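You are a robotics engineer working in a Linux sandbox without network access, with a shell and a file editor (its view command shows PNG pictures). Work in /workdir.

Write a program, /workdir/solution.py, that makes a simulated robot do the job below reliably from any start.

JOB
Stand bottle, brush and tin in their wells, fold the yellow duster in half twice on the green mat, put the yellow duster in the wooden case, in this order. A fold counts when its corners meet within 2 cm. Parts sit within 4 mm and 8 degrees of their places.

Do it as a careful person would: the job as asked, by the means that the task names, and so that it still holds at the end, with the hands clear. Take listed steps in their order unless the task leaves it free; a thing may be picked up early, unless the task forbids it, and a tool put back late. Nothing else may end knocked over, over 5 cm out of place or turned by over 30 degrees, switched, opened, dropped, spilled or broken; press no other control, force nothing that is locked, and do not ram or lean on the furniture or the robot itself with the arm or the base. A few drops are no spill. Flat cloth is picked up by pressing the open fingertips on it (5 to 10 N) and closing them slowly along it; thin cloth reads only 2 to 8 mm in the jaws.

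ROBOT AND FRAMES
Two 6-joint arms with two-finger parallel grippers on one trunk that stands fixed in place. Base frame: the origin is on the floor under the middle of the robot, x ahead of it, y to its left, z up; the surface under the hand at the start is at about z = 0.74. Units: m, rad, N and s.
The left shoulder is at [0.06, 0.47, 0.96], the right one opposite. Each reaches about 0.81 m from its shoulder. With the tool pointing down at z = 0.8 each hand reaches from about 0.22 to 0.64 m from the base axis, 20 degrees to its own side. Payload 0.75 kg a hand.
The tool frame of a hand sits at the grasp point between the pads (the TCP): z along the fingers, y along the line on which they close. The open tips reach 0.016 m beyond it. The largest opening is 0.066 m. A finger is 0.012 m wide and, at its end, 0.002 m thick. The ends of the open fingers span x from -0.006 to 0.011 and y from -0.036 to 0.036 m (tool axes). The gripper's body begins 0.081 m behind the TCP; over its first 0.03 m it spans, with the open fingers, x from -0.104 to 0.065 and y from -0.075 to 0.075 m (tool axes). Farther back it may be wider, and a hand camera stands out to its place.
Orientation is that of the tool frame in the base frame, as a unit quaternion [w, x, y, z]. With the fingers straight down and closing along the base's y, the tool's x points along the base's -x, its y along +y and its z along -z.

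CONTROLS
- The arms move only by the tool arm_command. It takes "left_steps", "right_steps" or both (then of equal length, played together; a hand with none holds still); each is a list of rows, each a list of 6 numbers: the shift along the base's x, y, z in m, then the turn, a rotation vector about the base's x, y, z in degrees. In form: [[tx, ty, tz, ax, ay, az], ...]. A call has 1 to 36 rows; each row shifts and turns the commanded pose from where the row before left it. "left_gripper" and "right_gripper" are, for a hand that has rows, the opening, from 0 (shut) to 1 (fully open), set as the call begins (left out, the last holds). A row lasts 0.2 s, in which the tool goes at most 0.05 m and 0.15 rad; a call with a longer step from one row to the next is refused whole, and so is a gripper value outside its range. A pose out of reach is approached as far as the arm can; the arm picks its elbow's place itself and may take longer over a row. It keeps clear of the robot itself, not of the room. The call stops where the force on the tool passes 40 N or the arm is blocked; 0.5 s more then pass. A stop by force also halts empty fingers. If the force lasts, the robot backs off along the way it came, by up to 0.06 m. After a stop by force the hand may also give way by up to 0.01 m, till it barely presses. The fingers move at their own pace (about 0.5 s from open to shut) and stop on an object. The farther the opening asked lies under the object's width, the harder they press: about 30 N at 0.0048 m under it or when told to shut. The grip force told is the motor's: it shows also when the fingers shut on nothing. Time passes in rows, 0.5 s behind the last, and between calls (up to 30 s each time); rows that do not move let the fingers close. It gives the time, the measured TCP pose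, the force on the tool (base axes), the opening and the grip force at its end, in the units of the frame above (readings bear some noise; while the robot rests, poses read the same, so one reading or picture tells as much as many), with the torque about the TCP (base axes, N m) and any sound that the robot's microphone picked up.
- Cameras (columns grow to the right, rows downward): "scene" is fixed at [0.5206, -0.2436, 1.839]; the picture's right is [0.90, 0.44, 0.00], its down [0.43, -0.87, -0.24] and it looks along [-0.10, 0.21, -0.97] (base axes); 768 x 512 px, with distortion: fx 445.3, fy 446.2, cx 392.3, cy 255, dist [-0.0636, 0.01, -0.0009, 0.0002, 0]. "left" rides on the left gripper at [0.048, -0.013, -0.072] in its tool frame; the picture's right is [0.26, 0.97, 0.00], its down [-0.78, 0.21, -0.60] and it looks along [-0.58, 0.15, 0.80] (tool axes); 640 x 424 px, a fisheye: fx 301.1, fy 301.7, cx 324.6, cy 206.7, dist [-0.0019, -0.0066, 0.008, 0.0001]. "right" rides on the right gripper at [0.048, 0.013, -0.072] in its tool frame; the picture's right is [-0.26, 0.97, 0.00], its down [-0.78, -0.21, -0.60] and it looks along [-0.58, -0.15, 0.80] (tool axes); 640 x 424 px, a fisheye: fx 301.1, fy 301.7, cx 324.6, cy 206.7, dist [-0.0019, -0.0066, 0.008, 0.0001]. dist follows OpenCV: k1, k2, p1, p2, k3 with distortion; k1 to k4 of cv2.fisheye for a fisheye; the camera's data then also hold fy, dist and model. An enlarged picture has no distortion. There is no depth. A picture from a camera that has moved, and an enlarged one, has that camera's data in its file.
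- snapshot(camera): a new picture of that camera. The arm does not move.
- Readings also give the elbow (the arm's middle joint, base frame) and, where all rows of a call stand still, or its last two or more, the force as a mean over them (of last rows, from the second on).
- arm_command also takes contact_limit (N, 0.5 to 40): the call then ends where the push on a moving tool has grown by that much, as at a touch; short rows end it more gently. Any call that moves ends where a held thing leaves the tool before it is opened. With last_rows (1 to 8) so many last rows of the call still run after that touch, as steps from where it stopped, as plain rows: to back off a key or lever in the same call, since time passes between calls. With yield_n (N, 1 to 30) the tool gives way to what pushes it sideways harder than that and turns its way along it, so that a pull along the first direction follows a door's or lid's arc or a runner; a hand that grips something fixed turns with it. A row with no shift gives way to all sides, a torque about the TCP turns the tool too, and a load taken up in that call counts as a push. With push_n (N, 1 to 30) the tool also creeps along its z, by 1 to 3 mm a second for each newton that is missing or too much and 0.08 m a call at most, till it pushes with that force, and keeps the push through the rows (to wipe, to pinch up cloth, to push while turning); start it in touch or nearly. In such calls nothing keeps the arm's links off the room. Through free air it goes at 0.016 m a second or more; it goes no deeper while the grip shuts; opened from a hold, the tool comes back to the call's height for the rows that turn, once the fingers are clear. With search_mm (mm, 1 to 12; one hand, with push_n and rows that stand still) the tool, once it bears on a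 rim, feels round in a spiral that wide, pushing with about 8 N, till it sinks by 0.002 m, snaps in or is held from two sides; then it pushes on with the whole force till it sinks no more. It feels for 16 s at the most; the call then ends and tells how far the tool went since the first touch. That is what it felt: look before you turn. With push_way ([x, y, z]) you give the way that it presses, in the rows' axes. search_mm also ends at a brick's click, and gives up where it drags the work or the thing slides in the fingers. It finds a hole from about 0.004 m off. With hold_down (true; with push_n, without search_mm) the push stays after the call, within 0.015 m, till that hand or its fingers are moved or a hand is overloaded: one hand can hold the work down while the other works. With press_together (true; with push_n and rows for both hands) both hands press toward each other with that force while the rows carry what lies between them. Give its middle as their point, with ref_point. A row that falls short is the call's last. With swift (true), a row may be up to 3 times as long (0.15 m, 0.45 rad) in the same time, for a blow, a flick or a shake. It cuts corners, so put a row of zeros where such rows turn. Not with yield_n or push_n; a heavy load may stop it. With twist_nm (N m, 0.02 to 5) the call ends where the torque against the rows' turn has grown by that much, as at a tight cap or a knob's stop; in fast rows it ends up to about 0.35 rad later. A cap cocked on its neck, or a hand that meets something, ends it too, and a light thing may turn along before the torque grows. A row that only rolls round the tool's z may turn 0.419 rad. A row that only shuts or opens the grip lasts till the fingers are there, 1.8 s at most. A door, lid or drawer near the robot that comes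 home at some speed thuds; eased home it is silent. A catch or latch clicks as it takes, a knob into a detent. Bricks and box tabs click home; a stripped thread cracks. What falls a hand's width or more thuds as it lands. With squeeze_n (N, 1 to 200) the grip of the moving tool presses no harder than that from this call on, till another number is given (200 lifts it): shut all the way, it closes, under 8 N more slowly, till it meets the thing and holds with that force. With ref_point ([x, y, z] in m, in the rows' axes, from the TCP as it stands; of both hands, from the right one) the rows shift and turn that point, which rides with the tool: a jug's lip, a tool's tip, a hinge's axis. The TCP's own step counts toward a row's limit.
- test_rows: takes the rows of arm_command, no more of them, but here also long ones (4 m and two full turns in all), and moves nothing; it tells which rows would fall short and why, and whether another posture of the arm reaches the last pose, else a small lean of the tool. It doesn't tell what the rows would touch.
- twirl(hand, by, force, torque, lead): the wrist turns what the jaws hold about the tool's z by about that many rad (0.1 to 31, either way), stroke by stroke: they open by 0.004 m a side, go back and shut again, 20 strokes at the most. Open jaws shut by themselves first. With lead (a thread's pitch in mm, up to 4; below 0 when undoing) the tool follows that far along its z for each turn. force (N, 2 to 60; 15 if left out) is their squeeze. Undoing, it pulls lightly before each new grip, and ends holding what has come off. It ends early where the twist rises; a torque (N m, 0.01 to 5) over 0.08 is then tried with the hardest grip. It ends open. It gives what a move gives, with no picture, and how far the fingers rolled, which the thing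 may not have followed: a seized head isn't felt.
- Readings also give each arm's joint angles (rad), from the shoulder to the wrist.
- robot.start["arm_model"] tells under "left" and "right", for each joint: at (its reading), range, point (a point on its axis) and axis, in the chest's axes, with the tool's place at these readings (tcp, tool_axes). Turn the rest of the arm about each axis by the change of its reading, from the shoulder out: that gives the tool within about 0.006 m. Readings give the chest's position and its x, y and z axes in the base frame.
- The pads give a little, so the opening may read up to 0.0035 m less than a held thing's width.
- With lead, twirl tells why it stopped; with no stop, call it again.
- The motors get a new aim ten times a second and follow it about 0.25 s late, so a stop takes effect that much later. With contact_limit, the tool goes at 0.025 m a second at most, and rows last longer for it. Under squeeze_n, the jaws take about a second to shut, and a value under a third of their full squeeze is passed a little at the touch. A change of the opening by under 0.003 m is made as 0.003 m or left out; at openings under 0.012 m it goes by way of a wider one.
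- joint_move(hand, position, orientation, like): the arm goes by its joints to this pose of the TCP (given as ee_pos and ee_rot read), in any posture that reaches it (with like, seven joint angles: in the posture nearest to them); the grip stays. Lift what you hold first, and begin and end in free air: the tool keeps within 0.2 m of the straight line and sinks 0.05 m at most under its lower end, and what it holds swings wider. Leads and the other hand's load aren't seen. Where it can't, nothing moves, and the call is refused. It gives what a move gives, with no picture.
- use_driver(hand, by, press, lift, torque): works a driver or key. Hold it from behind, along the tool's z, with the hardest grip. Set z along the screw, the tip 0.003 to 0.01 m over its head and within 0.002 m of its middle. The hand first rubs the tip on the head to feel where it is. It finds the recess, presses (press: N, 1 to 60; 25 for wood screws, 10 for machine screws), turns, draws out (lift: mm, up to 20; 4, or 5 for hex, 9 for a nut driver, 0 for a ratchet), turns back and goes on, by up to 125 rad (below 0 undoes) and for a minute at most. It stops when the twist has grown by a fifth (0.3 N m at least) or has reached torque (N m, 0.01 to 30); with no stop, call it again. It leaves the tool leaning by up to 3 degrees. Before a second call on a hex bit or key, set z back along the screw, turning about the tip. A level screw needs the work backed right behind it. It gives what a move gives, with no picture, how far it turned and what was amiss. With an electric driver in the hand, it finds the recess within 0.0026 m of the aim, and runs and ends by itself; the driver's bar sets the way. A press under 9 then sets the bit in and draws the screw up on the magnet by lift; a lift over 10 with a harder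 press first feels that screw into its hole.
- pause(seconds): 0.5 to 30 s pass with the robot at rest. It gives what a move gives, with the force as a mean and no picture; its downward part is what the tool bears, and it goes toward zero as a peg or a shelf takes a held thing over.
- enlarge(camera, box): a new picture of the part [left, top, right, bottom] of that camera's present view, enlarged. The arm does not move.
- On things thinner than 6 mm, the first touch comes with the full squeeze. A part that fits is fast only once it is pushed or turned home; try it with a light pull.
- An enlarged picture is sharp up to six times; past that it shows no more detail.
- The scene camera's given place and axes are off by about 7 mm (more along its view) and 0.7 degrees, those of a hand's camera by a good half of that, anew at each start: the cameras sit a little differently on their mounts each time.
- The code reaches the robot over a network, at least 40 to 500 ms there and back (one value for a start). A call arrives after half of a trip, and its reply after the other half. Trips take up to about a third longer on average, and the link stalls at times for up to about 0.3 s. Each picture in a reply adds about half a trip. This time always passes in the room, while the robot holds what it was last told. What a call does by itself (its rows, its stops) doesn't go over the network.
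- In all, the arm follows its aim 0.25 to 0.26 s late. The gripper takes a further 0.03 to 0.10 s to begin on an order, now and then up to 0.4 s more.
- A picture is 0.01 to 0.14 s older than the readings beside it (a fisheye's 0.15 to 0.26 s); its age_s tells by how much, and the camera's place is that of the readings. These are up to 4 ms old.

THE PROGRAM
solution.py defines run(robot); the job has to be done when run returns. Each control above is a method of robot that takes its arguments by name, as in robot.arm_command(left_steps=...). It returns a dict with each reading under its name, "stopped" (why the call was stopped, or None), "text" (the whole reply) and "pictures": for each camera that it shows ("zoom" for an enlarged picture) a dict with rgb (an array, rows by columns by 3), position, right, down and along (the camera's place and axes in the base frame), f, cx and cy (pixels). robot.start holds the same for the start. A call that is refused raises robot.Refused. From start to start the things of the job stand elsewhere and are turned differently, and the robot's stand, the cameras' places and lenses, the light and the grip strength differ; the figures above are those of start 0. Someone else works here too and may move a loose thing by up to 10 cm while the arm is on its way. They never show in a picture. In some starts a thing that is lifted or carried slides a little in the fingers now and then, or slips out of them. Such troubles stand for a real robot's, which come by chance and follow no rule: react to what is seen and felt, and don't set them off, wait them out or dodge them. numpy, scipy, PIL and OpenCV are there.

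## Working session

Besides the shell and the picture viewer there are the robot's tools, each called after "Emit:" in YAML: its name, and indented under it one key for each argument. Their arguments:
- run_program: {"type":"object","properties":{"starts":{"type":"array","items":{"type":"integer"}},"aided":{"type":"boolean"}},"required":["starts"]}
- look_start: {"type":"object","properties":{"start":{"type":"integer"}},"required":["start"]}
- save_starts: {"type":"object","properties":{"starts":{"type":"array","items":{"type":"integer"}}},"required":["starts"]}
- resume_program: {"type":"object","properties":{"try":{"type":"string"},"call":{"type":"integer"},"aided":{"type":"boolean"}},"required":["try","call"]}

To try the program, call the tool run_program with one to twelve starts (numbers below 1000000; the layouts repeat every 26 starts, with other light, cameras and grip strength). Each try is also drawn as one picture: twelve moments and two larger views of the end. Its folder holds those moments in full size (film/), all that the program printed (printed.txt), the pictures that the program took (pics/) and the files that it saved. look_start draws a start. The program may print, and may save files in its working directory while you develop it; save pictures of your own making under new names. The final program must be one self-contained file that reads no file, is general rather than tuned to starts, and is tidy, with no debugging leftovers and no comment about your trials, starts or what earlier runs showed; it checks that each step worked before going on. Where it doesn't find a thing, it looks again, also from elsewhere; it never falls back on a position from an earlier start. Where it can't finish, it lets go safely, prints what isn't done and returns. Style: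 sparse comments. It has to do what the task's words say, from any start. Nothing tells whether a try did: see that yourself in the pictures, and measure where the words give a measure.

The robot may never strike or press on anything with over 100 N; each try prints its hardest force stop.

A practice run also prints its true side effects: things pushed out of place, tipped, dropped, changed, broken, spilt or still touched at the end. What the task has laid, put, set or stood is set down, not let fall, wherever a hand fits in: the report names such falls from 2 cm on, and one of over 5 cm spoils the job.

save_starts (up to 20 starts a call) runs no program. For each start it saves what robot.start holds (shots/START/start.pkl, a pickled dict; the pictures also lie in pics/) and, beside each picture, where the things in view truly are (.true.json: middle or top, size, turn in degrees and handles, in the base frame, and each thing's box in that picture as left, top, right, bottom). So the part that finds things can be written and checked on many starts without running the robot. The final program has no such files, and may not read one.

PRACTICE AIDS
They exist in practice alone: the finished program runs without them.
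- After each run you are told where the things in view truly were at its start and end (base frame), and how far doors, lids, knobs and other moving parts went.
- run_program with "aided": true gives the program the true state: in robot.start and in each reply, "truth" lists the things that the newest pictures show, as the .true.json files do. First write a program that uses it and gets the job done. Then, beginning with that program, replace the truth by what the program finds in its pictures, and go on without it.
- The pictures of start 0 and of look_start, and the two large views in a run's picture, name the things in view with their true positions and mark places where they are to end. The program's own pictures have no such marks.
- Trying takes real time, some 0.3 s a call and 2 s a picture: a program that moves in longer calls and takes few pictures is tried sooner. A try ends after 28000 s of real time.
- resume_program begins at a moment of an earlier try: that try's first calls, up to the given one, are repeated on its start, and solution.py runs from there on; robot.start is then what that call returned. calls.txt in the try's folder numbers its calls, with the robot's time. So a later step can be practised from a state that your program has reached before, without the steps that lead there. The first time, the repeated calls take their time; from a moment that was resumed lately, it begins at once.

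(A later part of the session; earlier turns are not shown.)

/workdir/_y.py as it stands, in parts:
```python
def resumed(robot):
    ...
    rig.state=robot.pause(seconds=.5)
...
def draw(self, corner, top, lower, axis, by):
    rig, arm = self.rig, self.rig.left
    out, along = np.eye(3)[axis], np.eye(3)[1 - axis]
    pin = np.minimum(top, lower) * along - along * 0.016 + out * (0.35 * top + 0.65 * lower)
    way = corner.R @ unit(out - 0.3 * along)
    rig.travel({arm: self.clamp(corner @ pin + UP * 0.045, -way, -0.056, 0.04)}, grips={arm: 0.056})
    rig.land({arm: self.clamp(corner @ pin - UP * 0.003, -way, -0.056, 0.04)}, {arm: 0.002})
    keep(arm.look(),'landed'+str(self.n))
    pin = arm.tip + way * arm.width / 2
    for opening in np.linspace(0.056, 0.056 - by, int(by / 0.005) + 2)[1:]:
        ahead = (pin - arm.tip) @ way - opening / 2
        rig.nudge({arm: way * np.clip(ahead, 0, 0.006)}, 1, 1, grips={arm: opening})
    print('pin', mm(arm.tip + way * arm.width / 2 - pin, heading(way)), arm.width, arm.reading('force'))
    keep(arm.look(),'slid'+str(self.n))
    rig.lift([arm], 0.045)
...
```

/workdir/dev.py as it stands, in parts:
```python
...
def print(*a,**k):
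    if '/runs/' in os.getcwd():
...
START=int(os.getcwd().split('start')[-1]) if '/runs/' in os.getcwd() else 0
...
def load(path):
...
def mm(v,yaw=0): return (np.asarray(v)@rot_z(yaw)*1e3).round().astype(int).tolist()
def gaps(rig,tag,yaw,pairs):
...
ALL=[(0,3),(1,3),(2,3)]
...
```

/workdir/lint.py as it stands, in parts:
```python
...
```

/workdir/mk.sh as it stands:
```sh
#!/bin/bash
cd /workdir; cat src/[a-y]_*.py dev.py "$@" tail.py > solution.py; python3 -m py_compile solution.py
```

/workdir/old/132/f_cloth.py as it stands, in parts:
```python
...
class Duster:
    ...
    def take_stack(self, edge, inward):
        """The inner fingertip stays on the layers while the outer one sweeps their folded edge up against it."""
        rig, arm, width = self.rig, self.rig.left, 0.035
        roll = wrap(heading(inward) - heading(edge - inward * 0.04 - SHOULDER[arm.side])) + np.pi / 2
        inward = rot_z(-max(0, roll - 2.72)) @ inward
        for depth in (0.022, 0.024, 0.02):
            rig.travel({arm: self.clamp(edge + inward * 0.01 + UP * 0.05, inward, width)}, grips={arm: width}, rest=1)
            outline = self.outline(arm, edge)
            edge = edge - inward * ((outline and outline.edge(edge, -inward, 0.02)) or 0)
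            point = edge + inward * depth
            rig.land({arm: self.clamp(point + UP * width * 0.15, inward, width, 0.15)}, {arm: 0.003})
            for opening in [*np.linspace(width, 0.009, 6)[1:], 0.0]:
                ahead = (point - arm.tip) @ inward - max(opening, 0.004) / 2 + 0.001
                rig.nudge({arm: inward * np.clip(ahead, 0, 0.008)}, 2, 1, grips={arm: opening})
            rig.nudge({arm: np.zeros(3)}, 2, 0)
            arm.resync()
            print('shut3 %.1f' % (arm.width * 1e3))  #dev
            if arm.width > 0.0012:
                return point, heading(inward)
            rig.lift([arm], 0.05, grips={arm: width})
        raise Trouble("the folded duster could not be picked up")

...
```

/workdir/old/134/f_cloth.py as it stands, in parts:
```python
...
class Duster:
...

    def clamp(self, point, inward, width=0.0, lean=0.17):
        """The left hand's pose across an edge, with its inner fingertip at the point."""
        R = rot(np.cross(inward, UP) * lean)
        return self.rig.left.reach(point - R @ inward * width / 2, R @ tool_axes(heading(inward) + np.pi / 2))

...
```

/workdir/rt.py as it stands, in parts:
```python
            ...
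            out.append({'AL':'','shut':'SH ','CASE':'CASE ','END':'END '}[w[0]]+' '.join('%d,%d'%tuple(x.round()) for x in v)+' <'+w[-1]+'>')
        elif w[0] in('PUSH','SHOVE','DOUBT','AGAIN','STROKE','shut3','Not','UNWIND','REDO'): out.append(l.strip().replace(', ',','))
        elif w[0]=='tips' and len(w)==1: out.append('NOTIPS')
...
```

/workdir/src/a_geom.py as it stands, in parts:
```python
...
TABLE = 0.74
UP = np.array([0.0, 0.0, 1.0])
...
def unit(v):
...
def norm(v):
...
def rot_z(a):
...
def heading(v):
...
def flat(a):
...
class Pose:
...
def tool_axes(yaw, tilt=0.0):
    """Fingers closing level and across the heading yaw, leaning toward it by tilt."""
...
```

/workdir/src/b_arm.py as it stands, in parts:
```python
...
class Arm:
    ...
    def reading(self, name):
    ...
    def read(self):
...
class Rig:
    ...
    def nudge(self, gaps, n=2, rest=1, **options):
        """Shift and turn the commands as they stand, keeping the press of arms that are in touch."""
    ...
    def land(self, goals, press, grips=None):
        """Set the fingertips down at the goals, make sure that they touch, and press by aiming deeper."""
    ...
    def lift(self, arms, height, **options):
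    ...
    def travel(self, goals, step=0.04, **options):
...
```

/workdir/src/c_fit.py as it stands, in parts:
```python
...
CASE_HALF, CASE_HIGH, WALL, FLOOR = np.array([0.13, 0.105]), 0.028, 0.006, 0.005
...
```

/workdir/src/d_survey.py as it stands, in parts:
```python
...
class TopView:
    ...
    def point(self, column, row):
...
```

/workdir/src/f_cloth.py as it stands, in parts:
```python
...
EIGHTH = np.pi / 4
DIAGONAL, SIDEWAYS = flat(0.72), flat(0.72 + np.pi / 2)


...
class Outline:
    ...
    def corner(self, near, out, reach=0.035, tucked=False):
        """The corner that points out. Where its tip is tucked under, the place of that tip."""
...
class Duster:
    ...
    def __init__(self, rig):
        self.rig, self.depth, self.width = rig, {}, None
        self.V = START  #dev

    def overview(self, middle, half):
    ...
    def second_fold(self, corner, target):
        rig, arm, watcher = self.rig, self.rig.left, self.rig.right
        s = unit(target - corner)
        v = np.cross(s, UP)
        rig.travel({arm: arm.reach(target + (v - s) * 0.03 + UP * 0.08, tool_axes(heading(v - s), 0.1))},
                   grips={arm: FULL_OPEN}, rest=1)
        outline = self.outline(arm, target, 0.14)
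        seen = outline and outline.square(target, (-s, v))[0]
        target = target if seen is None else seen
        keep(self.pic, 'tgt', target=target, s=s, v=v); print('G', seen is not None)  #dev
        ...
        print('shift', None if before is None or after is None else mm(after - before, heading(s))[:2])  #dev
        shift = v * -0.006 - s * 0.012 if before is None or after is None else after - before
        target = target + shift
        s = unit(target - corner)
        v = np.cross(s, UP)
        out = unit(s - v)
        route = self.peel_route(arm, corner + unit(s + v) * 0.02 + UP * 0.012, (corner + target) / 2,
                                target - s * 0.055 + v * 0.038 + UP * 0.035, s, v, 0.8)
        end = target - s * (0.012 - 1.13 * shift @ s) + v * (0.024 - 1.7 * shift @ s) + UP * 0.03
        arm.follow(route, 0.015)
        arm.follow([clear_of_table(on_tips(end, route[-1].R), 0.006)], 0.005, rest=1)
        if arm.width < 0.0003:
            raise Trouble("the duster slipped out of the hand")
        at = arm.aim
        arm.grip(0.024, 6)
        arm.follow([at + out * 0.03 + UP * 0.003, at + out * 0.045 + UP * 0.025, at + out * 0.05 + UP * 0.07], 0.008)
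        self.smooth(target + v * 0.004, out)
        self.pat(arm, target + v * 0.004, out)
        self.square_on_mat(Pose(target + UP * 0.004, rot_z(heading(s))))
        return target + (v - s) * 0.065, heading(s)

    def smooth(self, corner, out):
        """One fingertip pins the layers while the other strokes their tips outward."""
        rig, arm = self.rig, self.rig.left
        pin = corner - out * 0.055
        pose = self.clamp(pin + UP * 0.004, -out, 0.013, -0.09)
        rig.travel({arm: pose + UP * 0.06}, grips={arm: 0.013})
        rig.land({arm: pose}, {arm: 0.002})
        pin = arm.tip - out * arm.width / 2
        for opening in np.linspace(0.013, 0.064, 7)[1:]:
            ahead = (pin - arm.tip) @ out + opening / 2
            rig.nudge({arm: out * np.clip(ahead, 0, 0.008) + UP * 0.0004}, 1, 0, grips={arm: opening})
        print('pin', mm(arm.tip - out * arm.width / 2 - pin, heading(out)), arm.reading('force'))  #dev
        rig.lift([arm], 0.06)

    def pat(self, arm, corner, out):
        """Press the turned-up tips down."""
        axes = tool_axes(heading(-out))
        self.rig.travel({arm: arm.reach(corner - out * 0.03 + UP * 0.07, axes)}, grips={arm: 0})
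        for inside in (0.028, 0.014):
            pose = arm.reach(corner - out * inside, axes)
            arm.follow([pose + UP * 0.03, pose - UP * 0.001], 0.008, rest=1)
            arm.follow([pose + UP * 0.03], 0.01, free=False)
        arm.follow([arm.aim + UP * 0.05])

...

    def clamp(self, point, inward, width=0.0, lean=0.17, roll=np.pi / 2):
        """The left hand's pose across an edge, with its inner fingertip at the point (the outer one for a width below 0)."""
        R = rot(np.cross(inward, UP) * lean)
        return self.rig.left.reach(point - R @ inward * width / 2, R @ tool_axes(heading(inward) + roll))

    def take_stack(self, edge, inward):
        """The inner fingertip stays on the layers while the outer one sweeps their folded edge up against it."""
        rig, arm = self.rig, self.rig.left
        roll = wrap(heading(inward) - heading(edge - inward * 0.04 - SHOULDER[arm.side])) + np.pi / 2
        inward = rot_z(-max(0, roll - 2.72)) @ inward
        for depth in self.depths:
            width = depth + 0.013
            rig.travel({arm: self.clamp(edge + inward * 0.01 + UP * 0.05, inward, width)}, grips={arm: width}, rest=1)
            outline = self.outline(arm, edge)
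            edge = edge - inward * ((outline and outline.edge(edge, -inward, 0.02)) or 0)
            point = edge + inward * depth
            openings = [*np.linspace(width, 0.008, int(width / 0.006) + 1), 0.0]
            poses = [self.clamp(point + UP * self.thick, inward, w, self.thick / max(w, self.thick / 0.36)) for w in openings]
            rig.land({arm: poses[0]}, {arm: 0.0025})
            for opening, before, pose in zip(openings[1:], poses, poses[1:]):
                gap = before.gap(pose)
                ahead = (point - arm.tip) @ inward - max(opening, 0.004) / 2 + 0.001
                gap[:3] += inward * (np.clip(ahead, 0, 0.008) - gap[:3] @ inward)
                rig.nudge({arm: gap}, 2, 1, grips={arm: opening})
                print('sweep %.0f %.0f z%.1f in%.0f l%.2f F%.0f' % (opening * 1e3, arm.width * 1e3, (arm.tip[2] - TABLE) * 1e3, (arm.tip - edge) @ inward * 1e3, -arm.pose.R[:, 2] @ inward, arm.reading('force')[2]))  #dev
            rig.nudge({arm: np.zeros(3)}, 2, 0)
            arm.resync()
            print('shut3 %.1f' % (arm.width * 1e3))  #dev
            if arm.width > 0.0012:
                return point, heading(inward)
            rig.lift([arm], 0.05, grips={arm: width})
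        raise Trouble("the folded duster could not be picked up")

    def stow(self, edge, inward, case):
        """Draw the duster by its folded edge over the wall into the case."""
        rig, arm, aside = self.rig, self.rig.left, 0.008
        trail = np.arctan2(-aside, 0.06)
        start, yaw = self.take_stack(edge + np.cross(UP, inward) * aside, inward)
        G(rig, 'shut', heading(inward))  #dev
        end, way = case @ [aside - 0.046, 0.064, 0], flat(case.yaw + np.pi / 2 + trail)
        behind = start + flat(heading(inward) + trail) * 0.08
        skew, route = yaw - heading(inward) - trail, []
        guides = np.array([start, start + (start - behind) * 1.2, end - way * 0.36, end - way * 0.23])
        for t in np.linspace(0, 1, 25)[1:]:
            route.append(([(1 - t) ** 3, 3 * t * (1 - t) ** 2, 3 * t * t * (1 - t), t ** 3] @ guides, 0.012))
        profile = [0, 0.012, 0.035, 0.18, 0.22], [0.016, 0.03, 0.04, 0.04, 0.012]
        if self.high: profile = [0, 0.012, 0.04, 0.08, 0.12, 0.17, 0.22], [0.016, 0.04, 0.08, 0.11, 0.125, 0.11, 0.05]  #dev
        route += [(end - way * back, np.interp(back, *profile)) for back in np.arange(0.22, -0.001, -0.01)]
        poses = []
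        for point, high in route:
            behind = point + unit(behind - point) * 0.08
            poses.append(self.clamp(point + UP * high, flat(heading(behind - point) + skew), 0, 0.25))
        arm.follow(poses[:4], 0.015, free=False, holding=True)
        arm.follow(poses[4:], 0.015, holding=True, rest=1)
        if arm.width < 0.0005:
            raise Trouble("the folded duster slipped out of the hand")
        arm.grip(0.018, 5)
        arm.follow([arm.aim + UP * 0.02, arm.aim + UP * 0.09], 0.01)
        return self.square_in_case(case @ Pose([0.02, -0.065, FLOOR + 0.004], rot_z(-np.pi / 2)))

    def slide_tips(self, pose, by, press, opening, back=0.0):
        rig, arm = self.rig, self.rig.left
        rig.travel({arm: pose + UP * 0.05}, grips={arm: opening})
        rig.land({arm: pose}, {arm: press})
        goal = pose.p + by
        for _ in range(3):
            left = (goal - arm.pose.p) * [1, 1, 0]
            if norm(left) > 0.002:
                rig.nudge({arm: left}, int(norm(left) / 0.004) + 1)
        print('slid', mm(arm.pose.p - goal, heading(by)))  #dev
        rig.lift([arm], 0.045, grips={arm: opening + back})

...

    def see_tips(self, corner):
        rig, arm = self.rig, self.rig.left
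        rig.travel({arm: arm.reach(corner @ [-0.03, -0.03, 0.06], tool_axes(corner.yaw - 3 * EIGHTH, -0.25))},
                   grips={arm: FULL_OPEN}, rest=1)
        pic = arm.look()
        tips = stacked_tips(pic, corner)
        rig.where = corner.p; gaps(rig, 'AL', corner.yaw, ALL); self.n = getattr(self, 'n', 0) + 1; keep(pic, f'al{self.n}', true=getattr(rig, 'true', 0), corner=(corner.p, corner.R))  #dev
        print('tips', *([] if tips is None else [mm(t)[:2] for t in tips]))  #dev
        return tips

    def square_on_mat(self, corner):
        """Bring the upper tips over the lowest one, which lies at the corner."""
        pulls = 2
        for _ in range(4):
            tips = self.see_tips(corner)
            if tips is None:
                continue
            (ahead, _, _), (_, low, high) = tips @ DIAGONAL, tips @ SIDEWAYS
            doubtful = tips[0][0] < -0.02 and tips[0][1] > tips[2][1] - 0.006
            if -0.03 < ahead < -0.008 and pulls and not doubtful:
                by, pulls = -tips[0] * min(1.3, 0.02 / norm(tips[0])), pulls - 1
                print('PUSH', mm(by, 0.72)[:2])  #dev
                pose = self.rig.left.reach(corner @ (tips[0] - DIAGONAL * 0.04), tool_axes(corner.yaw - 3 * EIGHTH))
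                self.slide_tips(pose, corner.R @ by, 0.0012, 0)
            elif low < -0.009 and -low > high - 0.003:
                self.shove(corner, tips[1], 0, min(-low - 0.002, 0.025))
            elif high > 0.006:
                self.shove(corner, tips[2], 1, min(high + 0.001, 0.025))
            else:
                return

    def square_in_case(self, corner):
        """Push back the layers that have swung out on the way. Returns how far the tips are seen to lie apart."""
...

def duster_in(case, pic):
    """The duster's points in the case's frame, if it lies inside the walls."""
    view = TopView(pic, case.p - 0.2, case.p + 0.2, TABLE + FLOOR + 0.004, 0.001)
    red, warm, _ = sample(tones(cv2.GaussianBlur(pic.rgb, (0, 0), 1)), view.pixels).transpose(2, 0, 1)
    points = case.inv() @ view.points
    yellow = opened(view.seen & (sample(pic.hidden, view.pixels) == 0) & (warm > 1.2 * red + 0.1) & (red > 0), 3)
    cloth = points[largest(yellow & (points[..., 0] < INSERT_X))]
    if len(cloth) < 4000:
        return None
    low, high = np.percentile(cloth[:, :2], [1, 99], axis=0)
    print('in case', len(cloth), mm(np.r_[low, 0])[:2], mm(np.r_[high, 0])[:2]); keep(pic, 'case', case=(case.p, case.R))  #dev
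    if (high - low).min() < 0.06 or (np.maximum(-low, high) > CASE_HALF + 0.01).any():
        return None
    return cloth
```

Emit:
resume_program:
  try: "135_start7"
  call: 164
  aided: true

```text
start 7: the program ran to its end; ended at 313 s after 38 calls; force stops 1, the hardest at 40 N; side effects: none; picture: runs/142_start7/film.png
truly, at the start (base frame, m): fluid bottle middle [0.598, 0.258, 0.782], turned -57.0 degrees; record brush middle [0.428, 0.308, 0.759], turned -35.0 degrees; putty tin middle [0.57, 0.319, 0.757], turned -83.0 degrees; yellow duster middle [0.516, -0.206, 0.74], its own corners [[0.422, -0.03, 0.741], [0.356, -0.311, 0.741], [0.602, -0.375, 0.741], [0.668, -0.093, 0.743]], 100% lying open; green mat top [0.435, -0.03, 0.74], turned 90.0 degrees; wooden case top [0.496, 0.11, 0.745], turned -90.0 degrees; wooden case middle [0.525, 0.11, 0.755], turned -90.0 degrees
truly, at the end (base frame, m): fluid bottle middle [0.583, 0.488, 0.782], turned 90.0 degrees; record brush middle [0.319, 0.646, 0.759], turned -2.0 degrees; putty tin middle [0.522, 0.645, 0.757], turned 134.0 degrees; yellow duster middle [0.354, 0.52, 0.749], its own corners [[0.408, 0.447, 0.749], [0.41, 0.445, 0.755], [0.413, 0.452, 0.755], [0.398, 0.448, 0.746]], 25% lying open; green mat top [0.435, -0.03, 0.74], turned 90.0 degrees; wooden case top [0.364, 0.524, 0.745], turned -92.0 degrees; wooden case middle [0.393, 0.523, 0.755], turned -92.0 degrees; switch spacer middle [0.475, -0.668, 0.807], turned -90.0 degrees; switch spacer middle [0.475, -0.732, 0.807], turned -90.0 degrees; green wafer middle [0.475, -0.7, 0.795], turned -90.0 degrees; switch spacer middle [0.475, -0.668, 0.783], turned -90.0 degrees; selector base middle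 [0.475, -0.7, 0.8], turned -90.0 degrees; scrap tray middle [0.49, -0.5, 0.752], turned -90.0 degrees; new wafer middle [0.45, -0.895, 0.765], turned -90.0 degrees
```

```bash
cd /workdir; cat runs/142_*/log.txt
```

```text
AL [[-3, 11, 4], [-5, 11, 10], [-30, 18, 9]] max 36/37
tips [-27, 3] [4, -16] [-26, 3]
DRAW [31, -19, 0]
land ['7.1>6.9 F15']
pin [0, 3, 0] 0.031 [6.7, 6.3, 14.5]
AL [[-5, 13, 4], [-5, 13, 8], [-15, 13, 9]] max 20/22
tips [-8, -1] [8, -15] [2, -2]
DRAW [15, -14, 0]
land ['5.6>5.1 F8']
land ['5.1>4.9 F14']
STOP row 2 (left hand): the force on the tool passed its limit at 40 N (the readings
pin [-1, 3, 1] 0.0394 [7.8, 4.2, 5.8]
AL [[1, 10, 3], [3, 12, 9], [-4, 15, 9]] max 16/18
tips [4, 2] [12, -2] [4, 2]
```

```bash
cd /workdir && mkdir -p old/142 && cp src/* old/142/ && python3 - <<'EOF'
import re
p='src/f_cloth.py'; s=open(p).read()
def rep(a,b,n=1):
    global s
    assert s.count(a)>=1,a
    s=s.replace(a,b)
def cut(a,b,new):
    global s
    i=s.index(a); j=s.index(b,i); s=s[:i]+new+s[j:]
rep('DIAGONAL, SIDEWAYS = flat(0.72), flat(0.72 + np.pi / 2)\n','')
rep('        self.V = START  #dev\n','')
rep('rig, arm, watcher = self.rig, self.rig.left, self.rig.right','rig, arm = self.rig, self.rig.left')
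rep('v * (0.024 - 1.7 * shift @ s)','v * (0.021 - 1.7 * shift @ s)')
rep('''        self.smooth(target + v * 0.004, out)
''','''        self.stroke(target + v * 0.004 - out * 0.055 + UP * 0.004, out, np.linspace(0.013, 0.064, 7), 0.09)
''')
rep('self.square_on_mat(Pose(target + UP * 0.004, rot_z(heading(s))))','self.square_up(Pose(target + UP * 0.004, rot_z(heading(s))), on_mat=True)')
cut('    def smooth(self','    def pat(','''    def stroke(self, pin, way, openings, lean):
        """One fingertip pins the layers while the other, which stands toward way, slides over them."""
        rig, arm = self.rig, self.rig.left
        pose = self.clamp(pin, -way, openings[0], -lean)
        rig.travel({arm: pose + UP * 0.06}, grips={arm: openings[0]})
        rig.land({arm: pose}, {arm: 0.002})
        pin = arm.tip - way * arm.width / 2
        for opening, wider in zip(openings[1:], np.diff(openings)):
            ahead = np.clip((pin - arm.tip) @ way + opening / 2, *sorted([0, 1.2 * wider]))
            rig.nudge({arm: way * ahead + UP * lean * wider / 2}, 1, int(wider < 0), grips={arm: opening})
        print('pin', mm(arm.tip - way * arm.width / 2 - pin, heading(way)), arm.reading('force'))  #dev
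        rig.lift([arm], 0.06)

''')
rep('''    def clamp(self, point, inward, width=0.0, lean=0.17, roll=np.pi / 2):
        """The left hand's pose across an edge, with its inner fingertip at the point (the outer one for a width below 0)."""''','''    def clamp(self, point, inward, width=0.0, lean=0.17):
        """The left hand's pose across an edge, with its inner fingertip at the point."""''')
rep('tool_axes(heading(inward) + roll))','tool_axes(heading(inward) + np.pi / 2))')
rep('for depth in self.depths:','for depth in (0.022, 0.024, 0.02):')
rep('self.clamp(point + UP * self.thick, inward, w, self.thick / max(w, self.thick / 0.36))','self.clamp(point + UP * 0.005, inward, w, 0.005 / max(w, 0.014))')
rep("        G(rig, 'shut', heading(inward))  #dev\n","        rig.where = arm.tip * [1, 1, 0] + UP * TABLE; gaps(rig, 'shut', heading(inward), ALL)  #dev\n")
cut("        if self.high:","        route +=","")
rep('return self.square_in_case(case @ Pose([0.02, -0.065, FLOOR + 0.004], rot_z(-np.pi / 2)))','return self.square_up(case @ Pose([0.02, -0.065, FLOOR + 0.004], rot_z(-np.pi / 2)), on_mat=False)')
cut('    def slide_tips(','    def see_tips(','')
cut('    def square_on_mat(','\n\ndef duster_in','''    def square_up(self, corner, on_mat):
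        """Draw the top layers toward the tip that sticks out most. Returns how far the tips are seen to lie apart."""
        spread = np.inf
        for draws_left in range(3 - on_mat, -1, -1):
            tips = self.see_tips(corner)
            if tips is None:
                continue
            # A wrinkle can pass for the edge of a short top layer, so on the mat the outline has to confirm it.
            if on_mat and tips[0][0] < tips[1][0] - 0.02 and tips[0][1] > tips[2][1] - 0.008:
                tips[0] = tips[2]
            short = (tips[1:] - tips[0]).diagonal()
            spread, axis = norm(tips[:, None] - tips).max(), short.argmax()
            if spread < 0.0145 or short[axis] < 0.007 or not draws_left:
                break
            out, along = np.eye(3)[axis], np.eye(3)[1 - axis]
            top, lower = tips[0], tips[1 + axis]
            pin = along * (np.minimum(top, lower) - 0.016) + out * (0.35 * top + 0.65 * lower) - UP * 0.003
            by = np.clip(short[axis], 0.011, 0.024)
            print('DRAW', 'xy'[axis], round(by * 1e3))  #dev
            self.stroke(corner @ pin, corner.R @ unit(0.3 * along - out), np.linspace(0.056, 0.056 - by, int(by / 0.005) + 2), 0.04)
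        return spread
''')
open(p,'w').write(s)
EOF
sed -i "s/'PUSH','SHOVE'/'DRAW','PUSH','SHOVE'/" rt.py
cat > y1.py <<'EOF'
def last_corner():
    import glob
    fs=sorted(glob.glob(f'/workdir/runs/135_start{START}/al*.pkl')); return Pose(*pickle.load(open(fs[-1],'rb'))['corner'])
def run(robot):
    rig=resumed(robot); d=Duster(rig); corner=last_corner(); rig.where=corner.p
    print(d.square_up(corner,False))
EOF
cat rs.py y1.py > _y.py; ./mk.sh _y.py
```

```text
(no output)
```

Emit:
resume_program:
  try: "135_start36"
  call: 166
  aided: true

```text
start 36: the program ran to its end; ended at 396 s after 51 calls; force stops 1, the hardest at 40 N; side effects: none; picture: runs/143_start36/film.png
truly, at the start (base frame, m): fluid bottle middle [0.644, 0.43, 0.782], turned 54.0 degrees; record brush middle [0.479, 0.422, 0.759], turned 15.0 degrees; putty tin middle [0.575, 0.385, 0.757], turned -39.0 degrees; yellow duster middle [0.55, -0.104, 0.74], its own corners [[0.44, 0.063, 0.741], [0.401, -0.224, 0.741], [0.651, -0.264, 0.741], [0.691, 0.022, 0.743]], 100% lying open; green mat top [0.435, 0.07, 0.74], turned 90.0 degrees; wooden case top [0.496, 0.21, 0.745], turned -90.0 degrees; wooden case middle [0.525, 0.21, 0.755], turned -90.0 degrees
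truly, at the end (base frame, m): fluid bottle middle [0.644, 0.43, 0.782], turned 54.0 degrees; record brush middle [0.403, 0.649, 0.759], turned -21.0 degrees; putty tin middle [0.535, 0.635, 0.757], turned 160.0 degrees; yellow duster middle [0.366, 0.52, 0.749], its own corners [[0.424, 0.445, 0.754], [0.414, 0.447, 0.757], [0.417, 0.452, 0.756], [0.41, 0.446, 0.746]], 26% lying open; green mat top [0.435, 0.07, 0.74], turned 90.0 degrees; wooden case top [0.374, 0.514, 0.745], turned -92.0 degrees; wooden case middle [0.403, 0.513, 0.755], turned -92.0 degrees; new wafer middle [0.45, -0.795, 0.765], turned -90.0 degrees; selector base middle [0.475, -0.6, 0.8], turned -90.0 degrees; scale plate middle [0.545, -0.795, 0.764], turned -90.0 degrees; parking board middle [0.55, -0.795, 0.751], turned -90.0 degrees
```

```bash
cd /workdir; cat runs/143_*/log.txt
```

```text
AL [[-7, 15, 8], [-21, 3, 8], [-23, 6, 7]] max 24/25
tips [-25, -14] [0, -16] [-8, -2]
DRAW x 24
land ['5.6>5.2 F11']
pin [1, -5, 0] [6.6, 4.5, 14.2]
AL [[-9, 16, 8], [-10, -3, 9], [-10, -3, 10]] max 19/20
tips [-8, -24] [2, -16] [-6, 0]
DRAW y 24
land ['6.7>5.2 F6']
land ['5.2>5.0 F12']
pin [1, 0, 0] [-7.0, -0.5, 11.6]
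AL [[-11, 17, 12], [-15, 10, 9], [-17, 13, 10]] max 21/24
tips [-18, -8] [2, -15] [-8, 1]
DRAW x 20
land ['4.9>4.0 F8']
land ['4.0>3.9 F14']
STOP row 2 (left hand): the force on the tool passed its limit at 40 N (the readings
pin [2, -2, 1] [6.3, 3.8, 4.6]
AL [[1, 14, 8], [-1, 4, 11], [-6, 7, 10]] max 14/16
tips [-7, -11] [4, 0] [3, 0]
0.014866068747318505
```

```bash
cd /workdir && sed -i 's/by = np.clip(short\[axis\], 0.011, 0.024)/by = np.clip(short[axis] - 0.4 * short[1 - axis], 0.011, 0.024)/' src/f_cloth.py && ./mk.sh && cat src/[a-y]_*.py | sed '/#dev$/d' > final.py && python3 lint.py final.py x; python3 -m py_compile final.py
```

```text
unused i in send
unused n in play
unused done in play
unused start in move
unused gap in move
unused x in case_solids
unused y in case_solids
unused feature in guesses
unused sector in guesses
unused spot in find
unused leeway in take_hem
unused rig in stow
unused profile in stow
unused i in locate
unused z in carry
unused R in choose
unused facing_way in slide
unused shift in slide
unused def __matmul__
unused def __add__
unused def __sub__
```

Emit:
run_program:
  starts: [208,210,213,215,216,218,221,222,226,228,231,233]
  aided: true

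```text
start 208: the program ran to its end; ended at 480 s after 296 calls; force stops 2, the hardest at 40 N; side effects: none; picture: runs/144_start208/film.png
truly, at the start (base frame, m): fluid bottle middle [0.513, 0.292, 0.782], turned -84.0 degrees; record brush middle [0.303, 0.302, 0.759], turned 68.0 degrees; putty tin middle [0.591, 0.306, 0.757], turned -131.0 degrees; yellow duster middle [0.525, -0.203, 0.74], its own corners [[0.407, -0.043, 0.741], [0.382, -0.331, 0.741], [0.634, -0.358, 0.741], [0.659, -0.071, 0.743]], 100% lying open; green mat top [0.435, -0.03, 0.74], turned 90.0 degrees; wooden case top [0.496, 0.11, 0.745], turned -90.0 degrees; wooden case middle [0.525, 0.11, 0.755], turned -90.0 degrees
truly, at the end (base frame, m): fluid bottle middle [0.628, 0.189, 0.787], turned -113.0 degrees; record brush middle [0.63, 0.117, 0.764], turned 91.0 degrees; putty tin middle [0.63, 0.045, 0.762], turned -146.0 degrees; yellow duster middle [0.484, 0.114, 0.75], its own corners [[0.531, 0.039, 0.749], [0.531, 0.034, 0.752], [0.539, 0.046, 0.761], [0.53, 0.045, 0.746]], 27% lying open; green mat top [0.435, -0.03, 0.74], turned 90.0 degrees; wooden case top [0.503, 0.114, 0.745], turned -89.0 degrees; switch spacer middle [0.475, -0.668, 0.807], turned -90.0 degrees; switch spacer middle [0.475, -0.732, 0.807], turned -90.0 degrees; green wafer middle [0.475, -0.7, 0.795], turned -90.0 degrees; switch spacer middle [0.475, -0.668, 0.783], turned -90.0 degrees; selector base middle [0.475, -0.7, 0.8], turned -90.0 degrees; scrap tray middle [0.49, -0.5, 0.752], turned -90.0 degrees; new wafer middle [0.45, -0.895, 0.765], turned -90.0 degrees

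start 210: the program ran to its end; ended at 451 s after 276 calls; force stops 1, the hardest at 40 N; side effects: none; picture: runs/144_start210/film.png
truly, at the start (base frame, m): fluid bottle middle [0.62, 0.411, 0.782], turned -1.0 degrees; record brush middle [0.516, 0.405, 0.759], turned -2.0 degrees; putty tin middle [0.314, 0.382, 0.757], turned -145.0 degrees; yellow duster middle [0.555, -0.097, 0.74], its own corners [[0.384, 0.004, 0.741], [0.474, -0.27, 0.741], [0.717, -0.196, 0.741], [0.627, 0.078, 0.743]], 100% lying open; green mat top [0.435, 0.07, 0.74], turned 90.0 degrees; wooden case top [0.496, 0.21, 0.745], turned -90.0 degrees; wooden case middle [0.525, 0.21, 0.755], turned -90.0 degrees
truly, at the end (base frame, m): fluid bottle middle [0.624, 0.287, 0.787], turned 45.0 degrees; record brush middle [0.626, 0.215, 0.764], turned -88.0 degrees; putty tin middle [0.628, 0.14, 0.762], turned -175.0 degrees; yellow duster middle [0.478, 0.216, 0.749], its own corners [[0.53, 0.146, 0.747], [0.537, 0.148, 0.75], [0.544, 0.148, 0.75], [0.527, 0.144, 0.746]], 28% lying open; green mat top [0.435, 0.07, 0.74], turned 90.0 degrees; wooden case top [0.498, 0.21, 0.745], turned -89.0 degrees; switch spacer middle [0.475, -0.632, 0.807], turned -90.0 degrees; green wafer middle [0.475, -0.6, 0.795], turned -90.0 degrees; selector base middle [0.475, -0.6, 0.8], turned -90.0 degrees; new wafer middle [0.45, -0.795, 0.765], turned -90.0 degrees; scale plate middle [0.545, -0.795, 0.764], turned -90.0 degrees; parking board middle [0.55, -0.795, 0.751], turned -90.0 degrees; scrap tray middle [0.49, -0.4, 0.752], turned -90.0 degrees; burnt wafer middle [0.61, -0.61, 0.743], turned -98.0 degrees

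start 213: the program ran to its end; ended at 579 s after 342 calls; force stops 2, the hardest at 40 N; side effects: none; picture: runs/144_start213/film.png
truly, at the start (base frame, m): fluid bottle middle [0.699, 0.239, 0.782], turned 128.0 degrees; record brush middle [0.219, 0.2, 0.759], turned -72.0 degrees; putty tin middle [0.565, 0.284, 0.757], turned -22.0 degrees; yellow duster middle [0.568, -0.205, 0.74], its own corners [[0.402, -0.096, 0.741], [0.479, -0.374, 0.741], [0.725, -0.312, 0.741], [0.648, -0.034, 0.743]], 100% lying open; green mat top [0.435, -0.03, 0.74], turned 90.0 degrees; wooden case top [0.496, 0.11, 0.745], turned -90.0 degrees; wooden case middle [0.525, 0.11, 0.755], turned -90.0 degrees
truly, at the end (base frame, m): fluid bottle middle [0.621, 0.186, 0.787], turned 8.0 degrees; record brush middle [0.621, 0.114, 0.764], turned -91.0 degrees; putty tin middle [0.622, 0.04, 0.762], turned -21.0 degrees; yellow duster middle [0.474, 0.123, 0.751], its own corners [[0.521, 0.044, 0.747], [0.516, 0.045, 0.754], [0.524, 0.05, 0.753], [0.516, 0.044, 0.746]], 26% lying open; green mat top [0.435, -0.03, 0.74], turned 90.0 degrees; wooden case top [0.494, 0.115, 0.745], turned -91.0 degrees; switch spacer middle [0.475, -0.668, 0.807], turned -90.0 degrees; switch spacer middle [0.475, -0.732, 0.807], turned -90.0 degrees; green wafer middle [0.475, -0.7, 0.795], turned -90.0 degrees; selector base middle [0.475, -0.7, 0.8], turned -90.0 degrees; scrap tray middle [0.49, -0.5, 0.752], turned -90.0 degrees; new wafer middle [0.45, -0.895, 0.765], turned -90.0 degrees

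start 215: the program ran to its end; ended at 619 s after 312 calls; force stops 1, the hardest at 40 N; side effects: none; picture: runs/144_start215/film.png
truly, at the start (base frame, m): fluid bottle middle [0.598, 0.258, 0.782], turned -57.0 degrees; record brush middle [0.428, 0.308, 0.759], turned -35.0 degrees; putty tin middle [0.57, 0.319, 0.757], turned -83.0 degrees; yellow duster middle [0.516, -0.206, 0.74], its own corners [[0.422, -0.03, 0.741], [0.356, -0.311, 0.741], [0.602, -0.375, 0.741], [0.668, -0.093, 0.743]], 100% lying open; green mat top [0.435, -0.03, 0.74], turned 90.0 degrees; wooden case top [0.496, 0.11, 0.745], turned -90.0 degrees; wooden case middle [0.525, 0.11, 0.755], turned -90.0 degrees
truly, at the end (base frame, m): fluid bottle middle [0.627, 0.19, 0.787], turned -89.0 degrees; record brush middle [0.626, 0.118, 0.764], turned -91.0 degrees; putty tin middle [0.624, 0.043, 0.762], turned -20.0 degrees; yellow duster middle [0.477, 0.122, 0.75], its own corners [[0.526, 0.045, 0.75], [0.496, 0.078, 0.75], [0.516, 0.049, 0.749], [0.521, 0.043, 0.746]], 25% lying open; green mat top [0.435, -0.03, 0.74], turned 90.0 degrees; wooden case top [0.499, 0.117, 0.745], turned -91.0 degrees; switch spacer middle [0.475, -0.668, 0.807], turned -90.0 degrees; switch spacer middle [0.475, -0.732, 0.807], turned -90.0 degrees; green wafer middle [0.475, -0.7, 0.795], turned -90.0 degrees; switch spacer middle [0.475, -0.668, 0.783], turned -90.0 degrees; selector base middle [0.475, -0.7, 0.8], turned -90.0 degrees; scrap tray middle [0.49, -0.5, 0.752], turned -90.0 degrees; new wafer middle [0.45, -0.895, 0.765], turned -90.0 degrees

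start 216: the program ran to its end; ended at 560 s after 282 calls; force stops 1, the hardest at 40 N; side effects: none; picture: runs/144_start216/film.png
truly, at the start (base frame, m): fluid bottle middle [0.702, 0.256, 0.782], turned 22.0 degrees; record brush middle [0.578, 0.409, 0.759], turned -168.0 degrees; putty tin middle [0.467, 0.426, 0.757], turned 88.0 degrees; yellow duster middle [0.501, -0.119, 0.74], its own corners [[0.337, -0.006, 0.741], [0.408, -0.286, 0.741], [0.655, -0.229, 0.741], [0.584, 0.051, 0.743]], 100% lying open; green mat top [0.435, 0.07, 0.74], turned 90.0 degrees; wooden case top [0.496, 0.21, 0.745], turned -90.0 degrees; wooden case middle [0.525, 0.21, 0.755], turned -90.0 degrees
truly, at the end (base frame, m): fluid bottle middle [0.626, 0.286, 0.787], turned -82.0 degrees; record brush middle [0.626, 0.214, 0.764], turned 91.0 degrees; putty tin middle [0.628, 0.139, 0.762], turned 45.0 degrees; yellow duster middle [0.484, 0.222, 0.749], its own corners [[0.535, 0.151, 0.748], [0.545, 0.154, 0.75], [0.547, 0.155, 0.751], [0.53, 0.15, 0.746]], 28% lying open; green mat top [0.435, 0.07, 0.74], turned 90.0 degrees; wooden case top [0.498, 0.211, 0.745], turned -89.0 degrees; switch spacer middle [0.475, -0.632, 0.807], turned -90.0 degrees; green wafer middle [0.475, -0.6, 0.795], turned -90.0 degrees; selector base middle [0.475, -0.6, 0.8], turned -90.0 degrees; new wafer middle [0.45, -0.795, 0.765], turned -90.0 degrees; scale plate middle [0.545, -0.795, 0.764], turned -90.0 degrees; parking board middle [0.55, -0.795, 0.751], turned -90.0 degrees; scrap tray middle [0.49, -0.4, 0.752], turned -90.0 degrees

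start 218: the program ran to its end; ended at 488 s after 277 calls; force stops 1, the hardest at 40 N; side effects: none; picture: runs/144_start218/film.png
truly, at the start (base frame, m): fluid bottle middle [0.644, 0.43, 0.782], turned 54.0 degrees; record brush middle [0.479, 0.422, 0.759], turned 15.0 degrees; putty tin middle [0.575, 0.385, 0.757], turned -39.0 degrees; yellow duster middle [0.55, -0.103, 0.74], its own corners [[0.44, 0.063, 0.741], [0.401, -0.223, 0.741], [0.651, -0.264, 0.741], [0.691, 0.023, 0.743]], 100% lying open; green mat top [0.435, 0.07, 0.74], turned 90.0 degrees; wooden case top [0.496, 0.21, 0.745], turned -90.0 degrees; wooden case middle [0.525, 0.21, 0.755], turned -90.0 degrees
truly, at the end (base frame, m): fluid bottle middle [0.62, 0.287, 0.787], turned -3.0 degrees; record brush middle [0.623, 0.215, 0.764], turned -88.0 degrees; putty tin middle [0.625, 0.141, 0.762], turned 14.0 degrees; yellow duster middle [0.483, 0.224, 0.75], its own corners [[0.541, 0.156, 0.746], [0.542, 0.156, 0.752], [0.545, 0.16, 0.753], [0.537, 0.154, 0.746]], 27% lying open; green mat top [0.435, 0.07, 0.74], turned 90.0 degrees; wooden case top [0.495, 0.21, 0.745], turned -88.0 degrees; switch spacer middle [0.475, -0.632, 0.807], turned -90.0 degrees; green wafer middle [0.475, -0.6, 0.795], turned -90.0 degrees; switch spacer middle [0.475, -0.568, 0.807], turned -90.0 degrees; switch spacer middle [0.475, -0.632, 0.783], turned -90.0 degrees; new wafer middle [0.45, -0.795, 0.765], turned -90.0 degrees; selector base middle [0.475, -0.6, 0.8], turned -90.0 degrees; scale plate middle [0.545, -0.795, 0.764], turned -90.0 degrees; parking board middle [0.55, -0.795, 0.751], turned -90.0 degrees

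start 221: the program ran to its end; ended at 556 s after 327 calls; force stops 1, the hardest at 40 N; side effects: none; picture: runs/144_start221/film.png
truly, at the start (base frame, m): fluid bottle middle [0.661, 0.303, 0.782], turned -94.0 degrees; record brush middle [0.467, 0.367, 0.759], turned -27.0 degrees; putty tin middle [0.346, 0.286, 0.757], turned -169.0 degrees; yellow duster middle [0.499, -0.167, 0.74], its own corners [[0.367, -0.018, 0.741], [0.369, -0.307, 0.741], [0.622, -0.31, 0.741], [0.62, -0.021, 0.743]], 100% lying open; green mat top [0.435, 0.02, 0.74], turned 90.0 degrees; wooden case top [0.496, 0.16, 0.745], turned -90.0 degrees; wooden case middle [0.525, 0.16, 0.755], turned -90.0 degrees
truly, at the end (base frame, m): fluid bottle middle [0.622, 0.231, 0.787], turned -126.0 degrees; record brush middle [0.619, 0.159, 0.764], turned -91.0 degrees; putty tin middle [0.616, 0.085, 0.762], turned 175.0 degrees; yellow duster middle [0.477, 0.175, 0.748], its own corners [[0.527, 0.095, 0.749], [0.524, 0.097, 0.757], [0.518, 0.1, 0.754], [0.517, 0.097, 0.746]], 26% lying open; green mat top [0.435, 0.02, 0.74], turned 90.0 degrees; wooden case top [0.492, 0.161, 0.745], turned -91.0 degrees; switch spacer middle [0.475, -0.682, 0.807], turned -90.0 degrees; switch spacer middle [0.475, -0.618, 0.807], turned -90.0 degrees; green wafer middle [0.475, -0.65, 0.795], turned -90.0 degrees; selector base middle [0.475, -0.65, 0.8], turned -90.0 degrees; new wafer middle [0.45, -0.845, 0.765], turned -90.0 degrees; scrap tray middle [0.49, -0.45, 0.752], turned -90.0 degrees; scale plate middle [0.545, -0.845, 0.764], turned -90.0 degrees; parking board middle [0.55, -0.845, 0.751], turned -90.0 degrees

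start 222: the program ran to its end; ended at 513 s after 309 calls; force stops 2, the hardest at 40 N; side effects: none; picture: runs/144_start222/film.png
truly, at the start (base frame, m): fluid bottle middle [0.555, 0.272, 0.782], turned -86.0 degrees; record brush middle [0.319, 0.129, 0.759], turned -114.0 degrees; putty tin middle [0.406, 0.213, 0.757], turned -65.0 degrees; yellow duster middle [0.464, -0.269, 0.74], its own corners [[0.341, -0.111, 0.741], [0.325, -0.4, 0.741], [0.578, -0.42, 0.741], [0.594, -0.132, 0.743]], 100% lying open; green mat top [0.435, -0.08, 0.74], turned 90.0 degrees; wooden case top [0.496, 0.06, 0.745], turned -90.0 degrees; wooden case middle [0.525, 0.06, 0.755], turned -90.0 degrees
truly, at the end (base frame, m): fluid bottle middle [0.628, 0.135, 0.787], turned -118.0 degrees; record brush middle [0.625, 0.066, 0.764], turned -91.0 degrees; putty tin middle [0.626, -0.011, 0.762], turned -50.0 degrees; yellow duster middle [0.485, 0.075, 0.749], its own corners [[0.535, 0.0, 0.752], [0.539, 0.003, 0.753], [0.545, 0.008, 0.754], [0.534, 0.0, 0.746]], 27% lying open; green mat top [0.435, -0.08, 0.74], turned 90.0 degrees; wooden case top [0.499, 0.065, 0.745], turned -91.0 degrees; switch spacer middle [0.475, -0.718, 0.807], turned -90.0 degrees; green wafer middle [0.475, -0.75, 0.795], turned -90.0 degrees; switch spacer middle [0.475, -0.718, 0.783], turned -90.0 degrees; switch spacer middle [0.475, -0.782, 0.807], turned -90.0 degrees; selector base middle [0.475, -0.75, 0.8], turned -90.0 degrees; scrap tray middle [0.49, -0.55, 0.752], turned -90.0 degrees; new wafer middle [0.45, -0.945, 0.765], turned -90.0 degrees

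start 226: the program ran to its end; ended at 639 s after 351 calls; force stops 1, the hardest at 40 N; side effects: none; picture: runs/144_start226/film.png
truly, at the start (base frame, m): fluid bottle middle [0.676, 0.212, 0.782], turned 67.0 degrees; record brush middle [0.582, 0.241, 0.759], turned 87.0 degrees; putty tin middle [0.292, 0.098, 0.757], turned -62.0 degrees; yellow duster middle [0.486, -0.209, 0.74], its own corners [[0.345, -0.069, 0.741], [0.365, -0.357, 0.741], [0.618, -0.346, 0.741], [0.598, -0.057, 0.743]], 100% lying open; green mat top [0.435, -0.08, 0.74], turned 90.0 degrees; wooden case top [0.496, 0.06, 0.745], turned -90.0 degrees; wooden case middle [0.525, 0.06, 0.755], turned -90.0 degrees
truly, at the end (base frame, m): fluid bottle middle [0.624, 0.135, 0.787], turned -51.0 degrees; record brush middle [0.626, 0.064, 0.764], turned -88.0 degrees; putty tin middle [0.628, -0.009, 0.762], turned -124.0 degrees; yellow duster middle [0.471, 0.058, 0.752], its own corners [[0.501, -0.017, 0.747], [0.507, -0.034, 0.746], [0.516, -0.029, 0.756], [0.5, -0.009, 0.746]], 27% lying open; green mat top [0.435, -0.08, 0.74], turned 90.0 degrees; wooden case top [0.5, 0.059, 0.745], turned -89.0 degrees; switch spacer middle [0.475, -0.718, 0.807], turned -90.0 degrees; green wafer middle [0.475, -0.75, 0.795], turned -90.0 degrees; switch spacer middle [0.475, -0.718, 0.783], turned -90.0 degrees; switch spacer middle [0.475, -0.782, 0.807], turned -90.0 degrees; selector base middle [0.475, -0.75, 0.8], turned -90.0 degrees; scrap tray middle [0.49, -0.55, 0.752], turned -90.0 degrees; new wafer middle [0.45, -0.945, 0.765], turned -90.0 degrees

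start 228: the program ran to its end; ended at 621 s after 304 calls; force stops 0; side effects: none; picture: runs/144_start228/film.png
truly, at the start (base frame, m): fluid bottle middle [0.482, 0.263, 0.782], turned 15.0 degrees; record brush middle [0.621, 0.289, 0.759], turned 131.0 degrees; putty tin middle [0.306, 0.198, 0.757], turned 34.0 degrees; yellow duster middle [0.546, -0.187, 0.74], its own corners [[0.374, -0.087, 0.741], [0.467, -0.361, 0.741], [0.709, -0.285, 0.741], [0.616, -0.011, 0.743]], 100% lying open; green mat top [0.435, -0.03, 0.74], turned 90.0 degrees; wooden case top [0.496, 0.11, 0.745], turned -90.0 degrees; wooden case middle [0.525, 0.11, 0.755], turned -90.0 degrees
truly, at the end (base frame, m): fluid bottle middle [0.624, 0.183, 0.787], turned 0.0 degrees; record brush middle [0.621, 0.112, 0.764], turned -90.0 degrees; putty tin middle [0.622, 0.037, 0.762], turned 35.0 degrees; yellow duster middle [0.478, 0.122, 0.749], its own corners [[0.514, 0.045, 0.748], [0.523, 0.044, 0.754], [0.536, 0.046, 0.747], [0.512, 0.045, 0.746]], 28% lying open; green mat top [0.435, -0.03, 0.74], turned 90.0 degrees; wooden case top [0.495, 0.111, 0.745], turned -90.0 degrees; switch spacer middle [0.475, -0.668, 0.807], turned -90.0 degrees; switch spacer middle [0.475, -0.732, 0.807], turned -90.0 degrees; green wafer middle [0.475, -0.7, 0.795], turned -90.0 degrees; switch spacer middle [0.475, -0.668, 0.783], turned -90.0 degrees; selector base middle [0.475, -0.7, 0.8], turned -90.0 degrees; new wafer middle [0.45, -0.895, 0.765], turned -90.0 degrees; scrap tray middle [0.49, -0.5, 0.752], turned -90.0 degrees

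start 231: the program ran to its end; ended at 494 s after 294 calls; force stops 0; side effects: none; picture: runs/144_start231/film.png
truly, at the start (base frame, m): fluid bottle middle [0.688, 0.397, 0.782], turned -106.0 degrees; record brush middle [0.599, 0.39, 0.759], turned 67.0 degrees; putty tin middle [0.378, 0.309, 0.757], turned 149.0 degrees; yellow duster middle [0.565, -0.105, 0.74], its own corners [[0.42, 0.031, 0.741], [0.448, -0.257, 0.741], [0.701, -0.238, 0.741], [0.673, 0.05, 0.743]], 100% lying open; green mat top [0.485, 0.07, 0.74], turned 90.0 degrees; wooden case top [0.546, 0.21, 0.745], turned -90.0 degrees; wooden case middle [0.575, 0.21, 0.755], turned -90.0 degrees
truly, at the end (base frame, m): fluid bottle middle [0.679, 0.295, 0.787], turned -146.0 degrees; record brush middle [0.681, 0.222, 0.764], turned -88.0 degrees; putty tin middle [0.681, 0.149, 0.762], turned 46.0 degrees; yellow duster middle [0.539, 0.222, 0.75], its own corners [[0.599, 0.156, 0.751], [0.592, 0.152, 0.751], [0.592, 0.155, 0.754], [0.59, 0.148, 0.746]], 25% lying open; green mat top [0.485, 0.07, 0.74], turned 90.0 degrees; wooden case top [0.553, 0.218, 0.745], turned -88.0 degrees; switch spacer middle [0.525, -0.632, 0.807], turned -90.0 degrees; green wafer middle [0.525, -0.6, 0.795], turned -90.0 degrees; switch spacer middle [0.525, -0.632, 0.783], turned -90.0 degrees; new wafer middle [0.5, -0.795, 0.765], turned -90.0 degrees; selector base middle [0.525, -0.6, 0.8], turned -90.0 degrees

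start 233: the program ran to its end; ended at 543 s after 346 calls; force stops 2, the hardest at 40 N; side effects: none; picture: runs/144_start233/film.png
truly, at the start (base frame, m): fluid bottle middle [0.533, 0.261, 0.782], turned -79.0 degrees; record brush middle [0.616, 0.282, 0.759], turned -165.0 degrees; putty tin middle [0.344, 0.197, 0.757], turned 70.0 degrees; yellow duster middle [0.529, -0.255, 0.74], its own corners [[0.381, -0.123, 0.741], [0.416, -0.41, 0.741], [0.668, -0.384, 0.741], [0.633, -0.097, 0.743]], 100% lying open; green mat top [0.435, -0.03, 0.74], turned 90.0 degrees; wooden case top [0.496, 0.11, 0.745], turned -90.0 degrees; wooden case middle [0.525, 0.11, 0.755], turned -90.0 degrees
truly, at the end (base frame, m): fluid bottle middle [0.62, 0.19, 0.787], turned -91.0 degrees; record brush middle [0.623, 0.118, 0.764], turned 91.0 degrees; putty tin middle [0.623, 0.044, 0.762], turned 74.0 degrees; yellow duster middle [0.486, 0.108, 0.748], its own corners [[0.539, 0.027, 0.749], [0.532, 0.029, 0.753], [0.535, 0.037, 0.753], [0.537, 0.041, 0.746]], 27% lying open; green mat top [0.435, -0.03, 0.74], turned 90.0 degrees; wooden case top [0.496, 0.113, 0.745], turned -88.0 degrees; switch spacer middle [0.475, -0.668, 0.807], turned -90.0 degrees; switch spacer middle [0.475, -0.732, 0.807], turned -90.0 degrees; green wafer middle [0.475, -0.7, 0.795], turned -90.0 degrees; switch spacer middle [0.475, -0.668, 0.783], turned -90.0 degrees; selector base middle [0.475, -0.7, 0.8], turned -90.0 degrees; new wafer middle [0.45, -0.895, 0.765], turned -90.0 degrees; scrap tray middle [0.49, -0.5, 0.752], turned -90.0 degrees
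```

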